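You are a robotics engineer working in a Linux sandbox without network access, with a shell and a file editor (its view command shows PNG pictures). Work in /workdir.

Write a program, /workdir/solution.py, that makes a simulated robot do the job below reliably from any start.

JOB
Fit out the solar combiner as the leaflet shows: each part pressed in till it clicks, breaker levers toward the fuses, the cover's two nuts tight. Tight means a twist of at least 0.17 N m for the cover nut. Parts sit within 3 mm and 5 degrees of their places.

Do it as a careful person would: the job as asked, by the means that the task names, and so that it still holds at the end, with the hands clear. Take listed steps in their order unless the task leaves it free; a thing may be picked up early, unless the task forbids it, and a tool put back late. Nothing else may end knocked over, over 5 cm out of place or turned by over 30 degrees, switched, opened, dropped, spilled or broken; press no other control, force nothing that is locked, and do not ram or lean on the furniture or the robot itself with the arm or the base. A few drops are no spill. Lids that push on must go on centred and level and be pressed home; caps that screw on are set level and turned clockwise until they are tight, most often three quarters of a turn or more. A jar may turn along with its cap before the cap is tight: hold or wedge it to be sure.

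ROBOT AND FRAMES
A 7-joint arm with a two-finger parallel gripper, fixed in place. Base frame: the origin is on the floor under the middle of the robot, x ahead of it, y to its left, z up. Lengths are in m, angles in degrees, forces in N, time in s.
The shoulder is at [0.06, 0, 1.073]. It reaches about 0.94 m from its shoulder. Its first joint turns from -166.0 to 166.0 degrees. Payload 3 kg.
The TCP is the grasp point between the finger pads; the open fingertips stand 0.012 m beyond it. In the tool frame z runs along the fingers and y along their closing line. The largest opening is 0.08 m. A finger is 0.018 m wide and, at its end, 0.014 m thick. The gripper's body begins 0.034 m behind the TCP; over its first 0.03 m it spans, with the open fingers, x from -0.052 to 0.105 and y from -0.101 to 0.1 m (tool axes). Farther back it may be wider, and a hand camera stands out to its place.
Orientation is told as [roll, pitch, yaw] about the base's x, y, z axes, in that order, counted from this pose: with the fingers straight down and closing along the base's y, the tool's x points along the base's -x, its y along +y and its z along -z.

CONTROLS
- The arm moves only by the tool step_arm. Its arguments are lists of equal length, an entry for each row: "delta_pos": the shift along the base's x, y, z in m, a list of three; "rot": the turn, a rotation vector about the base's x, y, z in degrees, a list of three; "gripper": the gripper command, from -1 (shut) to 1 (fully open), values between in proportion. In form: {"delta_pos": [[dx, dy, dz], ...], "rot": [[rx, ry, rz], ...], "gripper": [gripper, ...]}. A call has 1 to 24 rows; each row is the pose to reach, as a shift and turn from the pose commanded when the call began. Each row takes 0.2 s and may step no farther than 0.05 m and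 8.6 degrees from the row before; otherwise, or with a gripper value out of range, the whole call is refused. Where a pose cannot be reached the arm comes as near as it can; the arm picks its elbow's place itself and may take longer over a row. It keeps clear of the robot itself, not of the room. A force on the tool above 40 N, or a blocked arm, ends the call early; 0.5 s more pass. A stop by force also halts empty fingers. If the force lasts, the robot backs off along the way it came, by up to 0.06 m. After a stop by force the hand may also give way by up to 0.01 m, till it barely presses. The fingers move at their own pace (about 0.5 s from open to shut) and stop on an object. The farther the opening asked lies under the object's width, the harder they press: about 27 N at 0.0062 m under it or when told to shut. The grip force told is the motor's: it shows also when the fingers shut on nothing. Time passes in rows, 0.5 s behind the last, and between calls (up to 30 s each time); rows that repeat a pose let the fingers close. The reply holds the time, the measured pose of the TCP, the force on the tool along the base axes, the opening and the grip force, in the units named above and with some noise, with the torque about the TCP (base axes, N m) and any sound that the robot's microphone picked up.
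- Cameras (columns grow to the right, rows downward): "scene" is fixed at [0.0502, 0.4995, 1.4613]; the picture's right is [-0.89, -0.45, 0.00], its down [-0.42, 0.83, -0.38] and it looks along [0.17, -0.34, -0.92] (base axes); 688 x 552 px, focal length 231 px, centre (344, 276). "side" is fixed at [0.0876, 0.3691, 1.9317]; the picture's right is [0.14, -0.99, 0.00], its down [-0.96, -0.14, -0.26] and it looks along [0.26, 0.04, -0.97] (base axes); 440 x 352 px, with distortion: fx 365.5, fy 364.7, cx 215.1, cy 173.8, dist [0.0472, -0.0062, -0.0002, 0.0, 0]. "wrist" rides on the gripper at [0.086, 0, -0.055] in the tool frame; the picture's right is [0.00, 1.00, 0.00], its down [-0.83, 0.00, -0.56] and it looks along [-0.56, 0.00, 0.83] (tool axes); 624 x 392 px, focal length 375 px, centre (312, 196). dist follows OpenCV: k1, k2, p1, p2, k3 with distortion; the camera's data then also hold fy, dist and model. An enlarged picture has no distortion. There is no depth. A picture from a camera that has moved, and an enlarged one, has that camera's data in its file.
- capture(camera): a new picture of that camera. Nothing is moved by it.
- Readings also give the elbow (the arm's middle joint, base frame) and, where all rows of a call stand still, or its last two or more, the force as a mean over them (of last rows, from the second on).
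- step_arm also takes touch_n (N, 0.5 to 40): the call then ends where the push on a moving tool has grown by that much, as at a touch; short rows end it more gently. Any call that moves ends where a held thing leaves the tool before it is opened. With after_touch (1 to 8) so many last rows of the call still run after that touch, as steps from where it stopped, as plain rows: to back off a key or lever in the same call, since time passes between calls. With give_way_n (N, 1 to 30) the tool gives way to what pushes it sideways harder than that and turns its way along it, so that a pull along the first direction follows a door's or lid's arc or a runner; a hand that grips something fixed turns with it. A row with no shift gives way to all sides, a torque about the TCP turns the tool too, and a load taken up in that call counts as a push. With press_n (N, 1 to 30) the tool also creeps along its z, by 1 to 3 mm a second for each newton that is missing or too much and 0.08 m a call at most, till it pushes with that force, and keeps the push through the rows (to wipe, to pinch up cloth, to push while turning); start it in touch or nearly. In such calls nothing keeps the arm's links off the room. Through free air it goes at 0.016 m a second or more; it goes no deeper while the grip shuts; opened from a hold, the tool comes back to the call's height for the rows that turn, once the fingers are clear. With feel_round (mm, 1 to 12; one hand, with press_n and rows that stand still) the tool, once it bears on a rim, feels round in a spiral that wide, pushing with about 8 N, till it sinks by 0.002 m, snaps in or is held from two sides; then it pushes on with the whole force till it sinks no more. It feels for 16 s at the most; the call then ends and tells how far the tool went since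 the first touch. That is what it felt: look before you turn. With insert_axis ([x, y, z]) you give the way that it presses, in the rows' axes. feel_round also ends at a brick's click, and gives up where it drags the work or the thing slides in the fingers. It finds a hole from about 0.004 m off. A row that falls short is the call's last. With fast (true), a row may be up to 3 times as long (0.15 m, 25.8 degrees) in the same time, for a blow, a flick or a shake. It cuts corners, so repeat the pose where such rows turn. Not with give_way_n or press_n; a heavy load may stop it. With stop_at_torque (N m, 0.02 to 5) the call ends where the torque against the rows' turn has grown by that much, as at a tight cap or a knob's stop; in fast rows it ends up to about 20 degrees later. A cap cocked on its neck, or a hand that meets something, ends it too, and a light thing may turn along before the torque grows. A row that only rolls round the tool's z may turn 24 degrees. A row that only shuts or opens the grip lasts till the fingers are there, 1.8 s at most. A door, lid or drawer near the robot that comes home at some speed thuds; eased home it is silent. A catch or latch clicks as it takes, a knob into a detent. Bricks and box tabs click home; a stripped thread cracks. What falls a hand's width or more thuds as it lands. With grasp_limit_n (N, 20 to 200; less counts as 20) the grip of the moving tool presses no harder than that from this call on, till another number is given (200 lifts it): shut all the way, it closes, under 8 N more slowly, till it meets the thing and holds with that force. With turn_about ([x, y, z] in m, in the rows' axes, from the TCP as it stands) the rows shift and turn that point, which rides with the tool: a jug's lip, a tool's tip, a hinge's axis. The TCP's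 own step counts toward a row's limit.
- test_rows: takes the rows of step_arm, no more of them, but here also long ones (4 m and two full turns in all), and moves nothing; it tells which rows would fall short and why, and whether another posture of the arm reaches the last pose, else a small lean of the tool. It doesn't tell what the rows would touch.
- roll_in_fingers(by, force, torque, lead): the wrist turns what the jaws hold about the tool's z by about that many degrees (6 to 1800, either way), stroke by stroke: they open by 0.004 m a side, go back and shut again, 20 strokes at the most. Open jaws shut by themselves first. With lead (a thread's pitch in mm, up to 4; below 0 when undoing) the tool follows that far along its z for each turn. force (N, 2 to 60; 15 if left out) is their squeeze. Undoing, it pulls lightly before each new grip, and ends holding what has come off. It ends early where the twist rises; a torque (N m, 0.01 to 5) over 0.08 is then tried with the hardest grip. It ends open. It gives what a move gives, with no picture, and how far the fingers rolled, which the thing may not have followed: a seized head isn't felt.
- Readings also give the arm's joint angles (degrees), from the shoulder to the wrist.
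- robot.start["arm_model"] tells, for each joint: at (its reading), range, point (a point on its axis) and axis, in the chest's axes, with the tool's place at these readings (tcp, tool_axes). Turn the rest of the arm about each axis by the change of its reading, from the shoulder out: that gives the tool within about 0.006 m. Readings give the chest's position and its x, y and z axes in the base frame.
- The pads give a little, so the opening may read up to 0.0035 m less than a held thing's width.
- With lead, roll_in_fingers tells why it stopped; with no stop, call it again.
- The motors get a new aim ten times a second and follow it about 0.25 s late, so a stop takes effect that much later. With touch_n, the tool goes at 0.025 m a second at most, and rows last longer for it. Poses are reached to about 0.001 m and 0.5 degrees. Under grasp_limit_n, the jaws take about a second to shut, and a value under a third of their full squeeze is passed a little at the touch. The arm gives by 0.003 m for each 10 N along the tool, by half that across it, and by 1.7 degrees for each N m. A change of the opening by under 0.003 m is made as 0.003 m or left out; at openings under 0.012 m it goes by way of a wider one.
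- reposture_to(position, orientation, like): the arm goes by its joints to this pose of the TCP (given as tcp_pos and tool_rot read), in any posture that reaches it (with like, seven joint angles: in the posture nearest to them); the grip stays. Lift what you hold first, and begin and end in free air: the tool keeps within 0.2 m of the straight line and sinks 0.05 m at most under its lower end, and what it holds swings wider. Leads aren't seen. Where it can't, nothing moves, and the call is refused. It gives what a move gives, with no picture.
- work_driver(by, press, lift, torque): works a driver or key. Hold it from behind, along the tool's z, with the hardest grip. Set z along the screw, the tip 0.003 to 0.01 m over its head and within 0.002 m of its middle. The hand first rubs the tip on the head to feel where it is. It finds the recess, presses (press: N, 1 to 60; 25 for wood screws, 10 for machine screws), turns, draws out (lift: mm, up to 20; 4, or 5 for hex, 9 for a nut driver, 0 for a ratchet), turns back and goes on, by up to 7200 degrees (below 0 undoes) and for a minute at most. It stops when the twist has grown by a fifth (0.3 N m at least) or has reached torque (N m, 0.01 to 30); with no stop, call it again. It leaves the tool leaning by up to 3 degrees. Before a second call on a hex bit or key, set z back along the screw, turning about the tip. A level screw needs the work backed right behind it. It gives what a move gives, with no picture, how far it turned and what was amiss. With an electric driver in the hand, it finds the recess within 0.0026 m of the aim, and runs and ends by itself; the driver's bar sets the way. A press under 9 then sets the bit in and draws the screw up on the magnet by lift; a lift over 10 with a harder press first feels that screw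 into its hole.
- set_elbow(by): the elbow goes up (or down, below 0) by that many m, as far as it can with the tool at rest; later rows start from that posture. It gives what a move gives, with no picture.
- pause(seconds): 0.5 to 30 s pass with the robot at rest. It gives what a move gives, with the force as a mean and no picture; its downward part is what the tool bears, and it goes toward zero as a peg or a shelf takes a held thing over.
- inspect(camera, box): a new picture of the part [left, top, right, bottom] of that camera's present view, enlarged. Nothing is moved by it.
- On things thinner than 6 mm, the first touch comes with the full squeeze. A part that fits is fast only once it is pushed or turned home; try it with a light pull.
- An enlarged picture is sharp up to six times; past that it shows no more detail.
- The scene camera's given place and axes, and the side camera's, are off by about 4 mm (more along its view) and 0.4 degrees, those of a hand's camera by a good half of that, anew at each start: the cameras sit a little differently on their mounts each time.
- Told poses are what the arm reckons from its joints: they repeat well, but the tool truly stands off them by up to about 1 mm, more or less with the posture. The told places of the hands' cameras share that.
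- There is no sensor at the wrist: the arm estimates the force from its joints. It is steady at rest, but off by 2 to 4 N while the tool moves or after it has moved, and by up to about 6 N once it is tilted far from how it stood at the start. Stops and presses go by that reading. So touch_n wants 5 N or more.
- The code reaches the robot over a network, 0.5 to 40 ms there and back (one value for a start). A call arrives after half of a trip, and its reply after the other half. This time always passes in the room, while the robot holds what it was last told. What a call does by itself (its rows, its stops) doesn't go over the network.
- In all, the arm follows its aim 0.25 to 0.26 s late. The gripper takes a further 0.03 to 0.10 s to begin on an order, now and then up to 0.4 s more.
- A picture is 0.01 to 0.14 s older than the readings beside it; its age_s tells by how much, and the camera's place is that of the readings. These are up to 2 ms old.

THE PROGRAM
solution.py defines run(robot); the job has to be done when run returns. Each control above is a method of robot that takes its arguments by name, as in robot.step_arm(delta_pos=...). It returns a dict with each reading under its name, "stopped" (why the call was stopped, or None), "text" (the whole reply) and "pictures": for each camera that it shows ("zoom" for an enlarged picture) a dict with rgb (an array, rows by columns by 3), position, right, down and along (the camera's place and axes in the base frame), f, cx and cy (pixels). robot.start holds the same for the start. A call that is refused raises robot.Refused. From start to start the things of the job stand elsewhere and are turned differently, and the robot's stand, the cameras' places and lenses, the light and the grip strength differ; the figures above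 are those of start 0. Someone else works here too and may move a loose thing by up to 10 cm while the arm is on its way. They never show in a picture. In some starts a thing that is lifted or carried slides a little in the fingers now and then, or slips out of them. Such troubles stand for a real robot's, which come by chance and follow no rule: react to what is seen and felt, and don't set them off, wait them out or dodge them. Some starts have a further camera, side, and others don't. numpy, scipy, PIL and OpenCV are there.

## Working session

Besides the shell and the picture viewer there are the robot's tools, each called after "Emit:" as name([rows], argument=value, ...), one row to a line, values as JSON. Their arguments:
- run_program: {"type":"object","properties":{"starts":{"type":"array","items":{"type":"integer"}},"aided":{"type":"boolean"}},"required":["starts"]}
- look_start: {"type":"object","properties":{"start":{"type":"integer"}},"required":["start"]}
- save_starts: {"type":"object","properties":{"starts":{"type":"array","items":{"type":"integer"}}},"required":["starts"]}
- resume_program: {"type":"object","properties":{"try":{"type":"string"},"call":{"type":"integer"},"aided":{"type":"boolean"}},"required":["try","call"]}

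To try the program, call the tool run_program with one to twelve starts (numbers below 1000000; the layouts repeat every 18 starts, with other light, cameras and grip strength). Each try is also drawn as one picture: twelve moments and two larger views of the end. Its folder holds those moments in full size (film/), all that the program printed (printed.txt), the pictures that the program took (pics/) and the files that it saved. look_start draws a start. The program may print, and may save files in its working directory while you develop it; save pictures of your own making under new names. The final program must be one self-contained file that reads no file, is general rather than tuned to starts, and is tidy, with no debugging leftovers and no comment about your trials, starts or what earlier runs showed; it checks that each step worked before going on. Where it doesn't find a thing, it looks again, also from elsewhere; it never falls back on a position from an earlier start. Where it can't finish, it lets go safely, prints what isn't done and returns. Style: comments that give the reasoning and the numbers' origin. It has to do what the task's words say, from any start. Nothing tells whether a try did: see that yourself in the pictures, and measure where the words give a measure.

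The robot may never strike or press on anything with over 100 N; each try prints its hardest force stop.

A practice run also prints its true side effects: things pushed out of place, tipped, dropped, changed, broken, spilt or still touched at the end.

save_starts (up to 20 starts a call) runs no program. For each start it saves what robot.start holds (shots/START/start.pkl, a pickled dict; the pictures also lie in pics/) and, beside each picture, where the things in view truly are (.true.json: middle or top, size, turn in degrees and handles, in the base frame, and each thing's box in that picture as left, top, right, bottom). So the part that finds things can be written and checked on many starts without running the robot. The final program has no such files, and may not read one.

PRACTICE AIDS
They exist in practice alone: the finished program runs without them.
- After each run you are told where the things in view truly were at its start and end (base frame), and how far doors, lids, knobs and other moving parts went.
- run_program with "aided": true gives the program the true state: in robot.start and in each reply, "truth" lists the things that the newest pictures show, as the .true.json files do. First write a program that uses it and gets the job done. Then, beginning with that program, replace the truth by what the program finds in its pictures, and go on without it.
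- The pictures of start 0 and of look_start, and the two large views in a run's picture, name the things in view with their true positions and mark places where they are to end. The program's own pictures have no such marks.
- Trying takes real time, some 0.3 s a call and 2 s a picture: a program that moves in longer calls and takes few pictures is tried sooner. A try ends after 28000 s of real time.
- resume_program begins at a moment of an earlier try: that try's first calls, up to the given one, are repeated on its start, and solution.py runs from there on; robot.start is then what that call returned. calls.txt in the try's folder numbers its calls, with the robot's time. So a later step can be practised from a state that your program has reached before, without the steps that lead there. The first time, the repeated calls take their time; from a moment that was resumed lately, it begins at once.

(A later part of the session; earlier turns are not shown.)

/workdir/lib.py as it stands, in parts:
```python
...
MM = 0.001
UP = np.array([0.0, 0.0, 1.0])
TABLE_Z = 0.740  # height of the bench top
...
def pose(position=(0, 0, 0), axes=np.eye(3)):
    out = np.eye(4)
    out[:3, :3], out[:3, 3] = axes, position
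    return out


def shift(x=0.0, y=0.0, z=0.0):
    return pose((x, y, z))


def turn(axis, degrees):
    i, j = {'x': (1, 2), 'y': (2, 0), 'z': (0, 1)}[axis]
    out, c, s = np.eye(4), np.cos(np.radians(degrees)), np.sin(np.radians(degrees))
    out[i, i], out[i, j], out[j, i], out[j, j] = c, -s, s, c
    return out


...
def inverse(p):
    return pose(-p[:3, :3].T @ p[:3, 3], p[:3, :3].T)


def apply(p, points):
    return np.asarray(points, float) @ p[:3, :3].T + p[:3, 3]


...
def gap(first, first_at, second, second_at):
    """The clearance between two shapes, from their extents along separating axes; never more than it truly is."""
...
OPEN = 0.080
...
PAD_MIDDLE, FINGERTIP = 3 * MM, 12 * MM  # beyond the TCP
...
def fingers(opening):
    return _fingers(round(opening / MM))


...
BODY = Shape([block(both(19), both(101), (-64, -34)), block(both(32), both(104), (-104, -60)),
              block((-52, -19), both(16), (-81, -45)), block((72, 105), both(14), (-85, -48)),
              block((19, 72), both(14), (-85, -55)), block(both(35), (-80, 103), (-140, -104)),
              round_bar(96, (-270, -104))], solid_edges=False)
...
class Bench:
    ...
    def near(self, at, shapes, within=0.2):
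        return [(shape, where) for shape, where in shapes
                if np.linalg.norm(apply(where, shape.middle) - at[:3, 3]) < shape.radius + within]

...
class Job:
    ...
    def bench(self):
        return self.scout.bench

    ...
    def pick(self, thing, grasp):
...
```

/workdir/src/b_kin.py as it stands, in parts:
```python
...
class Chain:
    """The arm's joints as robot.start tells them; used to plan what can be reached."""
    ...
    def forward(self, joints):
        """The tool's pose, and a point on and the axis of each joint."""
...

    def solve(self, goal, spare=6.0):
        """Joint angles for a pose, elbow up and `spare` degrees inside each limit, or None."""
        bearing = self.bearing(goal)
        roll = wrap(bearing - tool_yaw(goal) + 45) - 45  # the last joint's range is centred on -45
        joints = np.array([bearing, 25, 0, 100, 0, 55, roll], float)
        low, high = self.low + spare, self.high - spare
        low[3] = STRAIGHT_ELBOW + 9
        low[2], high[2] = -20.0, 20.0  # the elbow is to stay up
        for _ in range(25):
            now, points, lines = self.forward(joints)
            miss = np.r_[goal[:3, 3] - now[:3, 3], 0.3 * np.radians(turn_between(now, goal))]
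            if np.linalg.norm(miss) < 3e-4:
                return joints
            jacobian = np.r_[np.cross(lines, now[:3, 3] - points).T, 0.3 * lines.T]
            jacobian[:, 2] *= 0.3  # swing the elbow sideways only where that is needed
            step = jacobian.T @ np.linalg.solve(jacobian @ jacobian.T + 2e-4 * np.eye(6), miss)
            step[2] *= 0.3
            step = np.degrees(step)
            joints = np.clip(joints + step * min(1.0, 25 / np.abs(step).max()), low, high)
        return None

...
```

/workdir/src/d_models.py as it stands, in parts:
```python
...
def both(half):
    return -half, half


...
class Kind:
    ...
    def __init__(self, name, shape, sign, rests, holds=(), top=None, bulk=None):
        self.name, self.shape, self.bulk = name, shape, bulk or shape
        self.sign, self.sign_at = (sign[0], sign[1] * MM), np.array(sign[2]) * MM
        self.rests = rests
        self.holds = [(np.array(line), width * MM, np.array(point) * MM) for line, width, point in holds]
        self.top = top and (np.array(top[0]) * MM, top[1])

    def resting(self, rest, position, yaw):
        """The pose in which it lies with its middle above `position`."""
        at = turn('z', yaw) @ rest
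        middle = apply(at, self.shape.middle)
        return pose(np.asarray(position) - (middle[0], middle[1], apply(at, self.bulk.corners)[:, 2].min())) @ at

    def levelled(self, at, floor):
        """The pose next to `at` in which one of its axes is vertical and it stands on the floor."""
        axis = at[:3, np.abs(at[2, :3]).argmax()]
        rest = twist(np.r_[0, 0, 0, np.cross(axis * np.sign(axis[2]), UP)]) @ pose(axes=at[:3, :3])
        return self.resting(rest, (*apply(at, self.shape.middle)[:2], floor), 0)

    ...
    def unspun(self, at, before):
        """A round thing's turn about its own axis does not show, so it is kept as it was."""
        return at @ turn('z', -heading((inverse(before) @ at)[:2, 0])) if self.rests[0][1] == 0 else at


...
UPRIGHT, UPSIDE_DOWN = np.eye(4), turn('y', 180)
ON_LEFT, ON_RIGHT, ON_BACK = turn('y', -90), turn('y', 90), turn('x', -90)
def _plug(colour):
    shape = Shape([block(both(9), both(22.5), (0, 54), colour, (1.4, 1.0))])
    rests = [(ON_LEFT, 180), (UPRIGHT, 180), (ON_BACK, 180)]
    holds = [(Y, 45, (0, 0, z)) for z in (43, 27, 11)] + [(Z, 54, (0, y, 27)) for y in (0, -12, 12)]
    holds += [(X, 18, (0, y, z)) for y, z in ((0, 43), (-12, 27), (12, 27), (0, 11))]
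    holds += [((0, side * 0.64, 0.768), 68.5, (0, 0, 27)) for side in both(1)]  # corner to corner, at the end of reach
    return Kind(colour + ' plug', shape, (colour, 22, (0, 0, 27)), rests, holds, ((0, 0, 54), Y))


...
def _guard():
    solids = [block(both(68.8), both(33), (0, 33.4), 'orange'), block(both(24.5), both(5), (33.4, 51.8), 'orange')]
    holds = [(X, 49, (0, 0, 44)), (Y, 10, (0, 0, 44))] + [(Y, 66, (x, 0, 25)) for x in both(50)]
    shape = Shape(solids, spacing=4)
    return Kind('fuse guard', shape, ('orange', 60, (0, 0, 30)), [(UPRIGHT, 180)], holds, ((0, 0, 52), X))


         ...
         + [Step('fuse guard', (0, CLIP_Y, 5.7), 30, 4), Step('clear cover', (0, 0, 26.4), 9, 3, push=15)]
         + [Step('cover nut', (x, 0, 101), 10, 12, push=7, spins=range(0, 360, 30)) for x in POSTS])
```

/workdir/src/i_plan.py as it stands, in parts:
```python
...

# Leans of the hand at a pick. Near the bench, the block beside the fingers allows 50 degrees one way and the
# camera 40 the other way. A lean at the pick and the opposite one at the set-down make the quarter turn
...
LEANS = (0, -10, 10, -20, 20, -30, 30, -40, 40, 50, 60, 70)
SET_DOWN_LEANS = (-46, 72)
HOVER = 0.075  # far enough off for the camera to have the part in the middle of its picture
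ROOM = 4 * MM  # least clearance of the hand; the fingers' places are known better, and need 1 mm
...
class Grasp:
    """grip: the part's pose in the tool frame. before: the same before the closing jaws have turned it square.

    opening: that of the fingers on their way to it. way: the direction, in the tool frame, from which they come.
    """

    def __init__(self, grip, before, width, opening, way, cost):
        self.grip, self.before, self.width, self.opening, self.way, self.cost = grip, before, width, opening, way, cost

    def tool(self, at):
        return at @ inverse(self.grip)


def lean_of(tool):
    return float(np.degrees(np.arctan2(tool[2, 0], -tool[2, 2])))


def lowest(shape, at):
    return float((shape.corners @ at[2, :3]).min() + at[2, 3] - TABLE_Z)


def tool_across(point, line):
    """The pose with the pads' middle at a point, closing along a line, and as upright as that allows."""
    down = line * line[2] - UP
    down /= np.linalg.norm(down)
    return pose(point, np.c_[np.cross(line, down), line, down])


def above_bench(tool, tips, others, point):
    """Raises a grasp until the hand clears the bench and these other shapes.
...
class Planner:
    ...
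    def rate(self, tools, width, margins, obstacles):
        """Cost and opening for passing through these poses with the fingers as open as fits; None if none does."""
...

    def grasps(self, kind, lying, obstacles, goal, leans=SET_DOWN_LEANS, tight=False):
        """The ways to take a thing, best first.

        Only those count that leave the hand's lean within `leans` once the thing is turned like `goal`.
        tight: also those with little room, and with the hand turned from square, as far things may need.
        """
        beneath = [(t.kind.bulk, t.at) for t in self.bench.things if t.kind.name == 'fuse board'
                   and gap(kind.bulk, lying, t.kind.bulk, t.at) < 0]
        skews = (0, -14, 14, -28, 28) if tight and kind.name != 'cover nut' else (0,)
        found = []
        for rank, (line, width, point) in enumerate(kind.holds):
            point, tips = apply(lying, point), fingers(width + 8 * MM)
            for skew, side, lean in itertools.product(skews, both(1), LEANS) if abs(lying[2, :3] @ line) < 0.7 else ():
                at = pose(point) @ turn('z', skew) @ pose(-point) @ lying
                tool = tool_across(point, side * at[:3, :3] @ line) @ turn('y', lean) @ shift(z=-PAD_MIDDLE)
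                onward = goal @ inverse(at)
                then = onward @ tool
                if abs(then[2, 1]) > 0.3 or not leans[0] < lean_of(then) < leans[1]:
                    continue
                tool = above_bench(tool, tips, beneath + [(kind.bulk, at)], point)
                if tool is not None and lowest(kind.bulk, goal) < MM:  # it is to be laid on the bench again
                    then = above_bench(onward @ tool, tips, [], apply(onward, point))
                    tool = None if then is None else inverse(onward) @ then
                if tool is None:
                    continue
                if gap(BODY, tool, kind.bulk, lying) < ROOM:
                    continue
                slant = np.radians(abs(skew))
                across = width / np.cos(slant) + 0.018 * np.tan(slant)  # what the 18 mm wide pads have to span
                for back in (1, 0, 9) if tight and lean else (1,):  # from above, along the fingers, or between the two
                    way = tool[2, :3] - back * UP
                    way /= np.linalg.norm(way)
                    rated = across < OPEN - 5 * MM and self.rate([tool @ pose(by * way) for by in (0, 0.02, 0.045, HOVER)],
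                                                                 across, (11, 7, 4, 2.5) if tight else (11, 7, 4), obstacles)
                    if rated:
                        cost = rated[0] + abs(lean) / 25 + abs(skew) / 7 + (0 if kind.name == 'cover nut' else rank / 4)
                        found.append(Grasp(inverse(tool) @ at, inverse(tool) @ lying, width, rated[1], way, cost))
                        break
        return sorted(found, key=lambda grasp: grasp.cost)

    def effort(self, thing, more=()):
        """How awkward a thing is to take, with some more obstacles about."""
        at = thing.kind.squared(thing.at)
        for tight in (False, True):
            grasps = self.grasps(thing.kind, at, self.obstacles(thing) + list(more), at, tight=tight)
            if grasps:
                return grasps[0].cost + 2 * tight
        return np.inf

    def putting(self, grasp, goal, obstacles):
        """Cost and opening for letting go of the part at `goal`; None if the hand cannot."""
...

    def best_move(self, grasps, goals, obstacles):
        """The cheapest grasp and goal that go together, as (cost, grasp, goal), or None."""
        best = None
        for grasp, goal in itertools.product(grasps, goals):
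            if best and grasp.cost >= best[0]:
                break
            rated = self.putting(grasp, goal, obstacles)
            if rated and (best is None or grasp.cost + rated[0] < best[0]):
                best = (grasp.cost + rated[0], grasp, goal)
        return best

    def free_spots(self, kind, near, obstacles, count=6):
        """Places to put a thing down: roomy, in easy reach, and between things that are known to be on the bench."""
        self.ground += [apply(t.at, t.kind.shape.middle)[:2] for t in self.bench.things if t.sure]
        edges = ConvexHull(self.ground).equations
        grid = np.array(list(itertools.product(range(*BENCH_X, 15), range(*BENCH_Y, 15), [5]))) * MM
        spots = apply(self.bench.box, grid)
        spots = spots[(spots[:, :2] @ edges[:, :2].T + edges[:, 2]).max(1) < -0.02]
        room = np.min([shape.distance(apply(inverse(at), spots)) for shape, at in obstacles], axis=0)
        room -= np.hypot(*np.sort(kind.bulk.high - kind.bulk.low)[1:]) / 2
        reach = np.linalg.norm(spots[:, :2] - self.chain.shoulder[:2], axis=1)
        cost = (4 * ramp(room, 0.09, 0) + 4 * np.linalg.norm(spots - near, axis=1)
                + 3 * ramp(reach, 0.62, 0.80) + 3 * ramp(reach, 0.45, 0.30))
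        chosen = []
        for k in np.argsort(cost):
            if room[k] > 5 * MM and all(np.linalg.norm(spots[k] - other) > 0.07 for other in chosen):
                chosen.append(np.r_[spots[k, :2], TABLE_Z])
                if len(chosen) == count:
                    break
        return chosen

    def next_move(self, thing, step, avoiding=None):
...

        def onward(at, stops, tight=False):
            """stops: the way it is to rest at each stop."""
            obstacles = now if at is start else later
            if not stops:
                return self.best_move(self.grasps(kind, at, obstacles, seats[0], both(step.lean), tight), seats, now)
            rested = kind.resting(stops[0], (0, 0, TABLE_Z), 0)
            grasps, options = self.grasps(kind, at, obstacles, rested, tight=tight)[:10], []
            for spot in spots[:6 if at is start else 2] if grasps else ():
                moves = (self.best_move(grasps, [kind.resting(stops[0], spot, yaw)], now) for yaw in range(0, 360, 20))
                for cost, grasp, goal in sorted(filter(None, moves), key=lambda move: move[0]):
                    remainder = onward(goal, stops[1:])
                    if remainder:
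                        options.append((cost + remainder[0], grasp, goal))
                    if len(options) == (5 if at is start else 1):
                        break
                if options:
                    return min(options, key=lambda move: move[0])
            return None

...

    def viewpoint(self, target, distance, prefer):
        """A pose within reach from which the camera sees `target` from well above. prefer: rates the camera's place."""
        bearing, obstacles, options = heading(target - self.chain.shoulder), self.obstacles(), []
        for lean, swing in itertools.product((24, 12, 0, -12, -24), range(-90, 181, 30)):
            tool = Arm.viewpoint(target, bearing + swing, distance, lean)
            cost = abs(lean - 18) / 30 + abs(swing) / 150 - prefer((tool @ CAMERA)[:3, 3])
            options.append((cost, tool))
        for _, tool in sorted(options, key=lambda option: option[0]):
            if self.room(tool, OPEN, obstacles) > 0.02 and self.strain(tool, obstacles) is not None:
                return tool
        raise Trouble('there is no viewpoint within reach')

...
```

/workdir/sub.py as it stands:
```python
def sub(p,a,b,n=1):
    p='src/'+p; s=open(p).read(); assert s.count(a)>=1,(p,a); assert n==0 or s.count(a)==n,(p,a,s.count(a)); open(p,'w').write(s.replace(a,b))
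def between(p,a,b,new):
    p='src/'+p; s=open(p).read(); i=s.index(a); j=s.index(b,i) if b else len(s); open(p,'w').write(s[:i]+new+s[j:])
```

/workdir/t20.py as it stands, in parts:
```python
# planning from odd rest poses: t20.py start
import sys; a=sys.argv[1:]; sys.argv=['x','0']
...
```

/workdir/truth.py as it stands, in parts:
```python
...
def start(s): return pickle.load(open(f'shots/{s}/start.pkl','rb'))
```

```bash
cd /workdir && python3 - <<'E'
from sub import *
between('i_plan.py',"# Leans of the hand at a pick.","SET_DOWN_LEANS",'''# Leans of the hand at a pick. Close to the bench, the block beside the fingers allows 55 degrees one way and the
# camera 35 the other way; 40 mm higher up it is 70 and 45. A lean at the pick and the opposite one at the
# set-down make the quarter turn that stands a lying part up.
LEANS = (0, -10, 10, -20, 20, -30, 30, -35, -40, 40, 50, 55, 60, 70)
''')
between('i_plan.py',"    def grasps(self,","    def effort(",'''    def grasps(self, kind, lying, obstacles, goal, leans=SET_DOWN_LEANS, tight=False):
        """The ten best ways to take a thing, best first.

        Only those count that leave the hand's lean within `leans` once the thing lies like `goal`.
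        tight: also those with little room, and with the hand turned from square, as far things may need.
        """
        obstacles = self.bench.near(lying, obstacles, 0.45)
        beneath = [(t.kind.bulk, t.at) for t in self.bench.things if t.kind.name == 'fuse board'
                   and gap(kind.bulk, lying, t.kind.bulk, t.at) < 0]
        skews = (0, -10, 10, -20, 20, -28, 28) if tight and not kind.round else (0,)
        ways = sorted((abs(lean) / 25 + abs(skew) / 7 + (0 if kind.round else rank / 4), rank, skew, side, lean)
                      for rank, skew, side, lean in itertools.product(
                          range(len(kind.holds)), skews, both(1), range(-45, 71, 5) if tight else LEANS))
        found = []
        for cost, rank, skew, side, lean in ways:
            line, width, point = kind.holds[rank]
            # What the 18 mm wide pads have to span:
            across = width / np.cos(np.radians(skew)) + 0.018 * abs(np.tan(np.radians(skew)))
            if abs(lying[2, :3] @ line) > 0.7 or across > OPEN - 5 * MM:
                continue
            point, tips = apply(lying, point), fingers(width + 8 * MM)
            at = pose(point) @ turn('z', skew) @ pose(-point) @ lying
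            tool = tool_across(point, side * at[:3, :3] @ line) @ turn('y', lean) @ shift(z=-PAD_MIDDLE)
            onward = goal @ inverse(at)
            then = onward @ tool
            if abs(then[2, 1]) > 0.3 or not leans[0] < lean_of(then) < leans[1] or self.chain.too_far(tool):
                continue
            tool = above_bench(tool, tips, beneath + [(kind.bulk, at)], point)
            if tool is not None and lowest(kind.bulk, goal) < MM:  # it is to be laid on the bench again
                then = above_bench(onward @ tool, tips, [], apply(onward, point))
                tool = None if then is None else inverse(onward) @ then
            if tool is None or gap(BODY, tool, kind.bulk, lying) < ROOM:
                continue
            for back in (1, 0, 9) if tight and lean else (1,):  # from above, along the fingers, or between the two
                way = tool[2, :3] - back * UP
                way /= np.linalg.norm(way)
                rated = self.rate([tool @ pose(by * way) for by in (0, 0.02, 0.045, HOVER)], across,
                                  (11, 7, 4, 2.5) if tight else (11, 7, 4), obstacles)
                if rated:
                    found.append(Grasp(inverse(tool) @ at, inverse(tool) @ lying, (width, across), rated[1], way,
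                                       cost + rated[0]))
                    break
            if len(found) == 16:
                break
        return sorted(found, key=lambda grasp: grasp.cost)[:10]

''')
sub('i_plan.py','''    opening: that of the fingers on their way to it. way: the direction, in the tool frame, from which they come.
    """

    def __init__(self, grip, before, width, opening, way, cost):
        self.grip, self.before, self.width, self.opening, self.way, self.cost = grip, before, width, opening, way, cost
''','''    widths: the part's between the pads, when it is square and before that.
    opening: that of the fingers on their way to it. way: the direction, in the tool frame, from which they come.
    """

    def __init__(self, grip, before, widths, opening, way, cost):
        self.grip, self.before, self.opening, self.way, self.cost = grip, before, opening, way, cost
        self.width, self.across = widths
        self.taken = grip  # the pose that measurements start from, so that their errors do not add up
''')
between('i_plan.py',"    def best_move(","    def free_spots(","")
sub('i_plan.py',"def free_spots(self, kind, near, obstacles, count=6):","def free_spots(self, kind, near, obstacles, count=10):")
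between('i_plan.py',"        def onward(at, stops, tight=False):","    def viewpoint(",'''        ratings = {}

        def best_move(grasps, goals):
            """The cheapest grasp and goal that go together, as (cost, grasp, goal), or None."""
            best = None
            for grasp, goal in itertools.product(grasps, goals):
                if best and grasp.cost >= best[0]:
                    break
                key = tuple(np.r_[grasp.grip, goal].round(4).flat)
                if key not in ratings:
                    ratings[key] = self.putting(grasp, goal, self.bench.near(goal, now, 0.45))
                if ratings[key] and (best is None or grasp.cost + ratings[key][0] < best[0]):
                    best = (grasp.cost + ratings[key][0], grasp, goal)
            return best

        def onward(at, stops, tight=False):
            """stops: the way it is to rest at each stop."""
            obstacles = now if at is start else later
            if not stops:
                return best_move(self.grasps(kind, at, obstacles, seats[0], both(step.lean), tight), seats)
            rested = kind.resting(stops[0], (0, 0, TABLE_Z), 0)
            grasps, options, tried = self.grasps(kind, at, obstacles, rested, tight=tight), [], 0
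            for spot in spots if grasps else ():
                moves = (best_move(grasps, [kind.resting(stops[0], spot, yaw)]) for yaw in range(0, 360, 20))
                for cost, grasp, goal in sorted(filter(None, moves), key=lambda move: move[0]):
                    remainder, tried = onward(kind.levelled(goal, TABLE_Z), stops[1:]), tried + 1
                    if remainder:
                        options.append((cost + remainder[0], grasp, goal))
                    if len(options) == (6 if at is start else 1):
                        break
                if options or tried > 60:
                    break
            return min(options, key=lambda move: move[0], default=None)

        same = pose(axes=kind.levelled(start, 0)[:3, :3])
        routes = [(), (same,)][avoiding is not None:]
        if kind.name == 'comb bar':  # it cannot stand on its pins
            routes += [(ON_BACK,)]
        elif same[2, 2] < -0.9 and kind.round:  # too low for a full quarter turn; it tips the last 10 degrees by itself
            routes = [(turn('x', -100), UPRIGHT), (same, turn('x', -100), UPRIGHT)]
        elif same[2, 2] < -0.9:
            routes = [(rest, UPRIGHT) for rest in (ON_LEFT, ON_RIGHT, ON_BACK)]
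        elif same[2, 2] < 0.9:
            routes = [(UPRIGHT,), (same, UPRIGHT)]
        for tight, stops in itertools.product((False, True), routes):
            move = onward(start, stops, tight)
            if move:
                return move[1], move[2], not stops
        return None

''')
sub('i_plan.py',"later)\n\n        ratings = {}","later)\n        ratings = {}")
sub('b_kin.py','''    def solve(self, goal, spare=6.0):
        """Joint angles for a pose, elbow up and `spare` degrees inside each limit, or None."""
''','''    def too_far(self, goal):
        """The stretched arm spans 0.72 m; its last joint lies 0.088 m beyond that and 0.21 m behind the TCP."""
        return np.linalg.norm(goal[:3, 3] - 0.21 * goal[:3, 2] - self.shoulder) > 0.81

    def solve(self, goal, spare=6.0):
        """Joint angles for a pose, elbow up and `spare` degrees inside each limit, or None."""
''')
sub('b_kin.py','''        for _ in range(25):
            now,''','''        for _ in range(0 if self.too_far(goal) else 16):
            now,''')
sub('d_models.py',"        self.rests = rests\n","        self.rests, self.round = rests, rests[0][1] == 0\n")
sub('d_models.py',"if self.rests[0][1] == 0 else at","if self.round else at")
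sub('d_models.py',"holds = [(Y, 45, (0, 0, z)) for z in (43, 27, 11)] + [(Z, 54, (0, y, 27)) for y in (0, -12, 12)]","holds = [(Y, 45, (0, 0, z)) for z in (43, 27, 11)] + [(Z, 54, (0, y, 27)) for y in (0, -12, 12)]")
sub('d_models.py',"    holds += [((0, side * 0.64, 0.768), 68.5, (0, 0, 27)) for side in both(1)]  # corner to corner, at the end of reach\n","    holds += [(Y, 45, (0, 0, z)) for z in (50, 4)]  # by its very end, at the end of the arm's reach\n")
sub('d_models.py',"holds = [(X, 49, (0, 0, 44)), (Y, 10, (0, 0, 44))]","holds = [(X, 49, (0, 0, 44)), (X, 49, (0, 0, 48)), (Y, 10, (0, 0, 44))]")
sub('d_models.py',"10, 12, push=7, spins=range(0, 360, 30))","10, 12, push=7, spins=range(0, 360, 30), lean=2)")
E
./build.sh; python3 - <<'E'
from t4 import *
C=Chain(start(4)); T,p,l=C.forward(np.array([0,60,0,27,0,100,0.])); print(np.linalg.norm(p[5]-p[0]),np.linalg.norm(p[6]-p[5]),apply(inverse(T),p[5:]))
E
timeout 280 python3 t20.py 1 & timeout 280 python3 t9.py 0 4 6 2; wait
```

```text
0.7193457783914441 0.13855789851136735 [[ 8.80309024e-02 -8.04719277e-06 -2.06999297e-01]
 [-4.49999948e-09  2.99999973e-05 -9.99999955e-02]]
green plug [-0.0, 0.0, -1.0] 45:70>-20, 45:-20>70, 45:0>0,  2s
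green plug [0.0, -1.0, 0.0] 54:0>0, 18:-30>60, 45:0>0,  4s
cover nut [-0.0, 0.0, -1.0] FAIL 1s
cover nut [0.0, -1.0, 0.0] FAIL 0s
breaker [1.0, 0.0, 0.0] 44:0>0, 45:-20>70, 45:0>0,  2s
breaker [-1.0, 0.0, 0.0] 45:0>0, 45:-20>70, 45:0>0,  3s
breaker [0.0, -1.0, 0.0] 44:0>0, 18:-20>70, 45:0>0,  4s
4 16s plug:-20>70,0>0, plug:-30>60,0>0, plug:s20>20,-20>70,0>0,(8s) bar:0>0,50>-40, guar:20>20,0>0, cove:-20>-20,
comb bar [0.0, 1.0, 0.0] 58:0>0, 20:50>-40,  1s
comb bar [1.0, 0.0, 0.0] 43:0>0, 12:55>-35,  1s
comb bar [-0.0, 0.0, -1.0] FAIL 6s
fuse guard [0.0, -1.0, 0.0] FAIL 0s
fuse guard [-0.0, 0.0, -1.0] 66:60>-30, 66:50>-40, 49:0>0,  3s
6 15s plug:0>0,-20>70,0>0, plug:50>-40,0>0, plug:0>0,-20>70,0>0, bar:0>0,50>-40, nut:-30>-30,0>0,
2 10s plug:0>0,-20>70,0>0, plug:50>-40,0>0, plug:0>0,-20>70,0>0, bar:0>0,50>-40,
```

```bash
cd /workdir && ls && wc -l src/*.py && cat build.sh sub.py tr.sh
```

```text
ba.py
ba2.py
ba3.py
boxes0.pkl
build.sh
cal.pkl
ds.py
dv.py
fv.py
lib.py
mont.py
o.prof
o1.txt
o2.txt
pics
pv.py
q12.pkl
runs
rv.py
shots
solution.py
src
start0
sub.py
t1.py
t10.py
t11.py
t12.py
t13.py
t14.py
t15.py
t16.py
t17.py
t18.py
t19.py
t2.py
t20.py
t21.py
t22.py
t3.py
t4.py
t5.py
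t6.py
t7.py
t8.py
t9.py
tr.sh
truth.py
tune.py
tune2.py
v
    97 src/a_head.py
    80 src/b_kin.py
   126 src/c_shape.py
   178 src/d_models.py
    13 src/e1.py
    26 src/e2.py
    18 src/e3.py
    13 src/e4.py
   231 src/e_vision.py
   125 src/f_fit.py
   143 src/g_arm.py
   141 src/h_bench.py
   301 src/i_plan.py
   414 src/j_job.py
    47 src/x_base.py
    40 src/x_dev.py
  1993 total
#!/bin/sh
# lib.py: library only (offline use); solution.py: library + extra files given
cd /workdir
cat src/[a-w]_*.py > lib.py
cat src/[a-w]_*.py "$@" > solution.py
python3 -c "import ast;ast.parse(open('solution.py').read())"
def sub(p,a,b,n=1):
    p='src/'+p; s=open(p).read(); assert s.count(a)>=1,(p,a); assert n==0 or s.count(a)==n,(p,a,s.count(a)); open(p,'w').write(s.replace(a,b))
def between(p,a,b,new):
    p='src/'+p; s=open(p).read(); i=s.index(a); j=s.index(b,i) if b else len(s); open(p,'w').write(s[:i]+new+s[j:])
#!/bin/sh
# tr.sh RUN : compact trace
f=runs/$1/trace.txt
sed -n '/=====/,$p' $f | grep -E "^## |stopped|heard|press|feel|roll" | sed "s/ ||.*//; s/, /,/g; s/-0\.0\b/0/g; s/\b0\.0\b/0/g; s/## //; s/; the commanded pose[^\"']*\(row's line,as far along as the tool got\)\?//; s/s line,as far along as the tool got//; s/the force on the tool changed by as much as was asked/TOUCH/; s/it sank and bears again,or is held from two sides/SANK/; s/the tool went since the first touch/went/; s/stopped in row/row/; s/,'feel_round': \([0-9]*\),'insert_axis': \[0,0,-1\]/ feel\1/; s/ M\[[^]]*\]//; s/true-est/T/" | cut -c1-${2:-250}
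```

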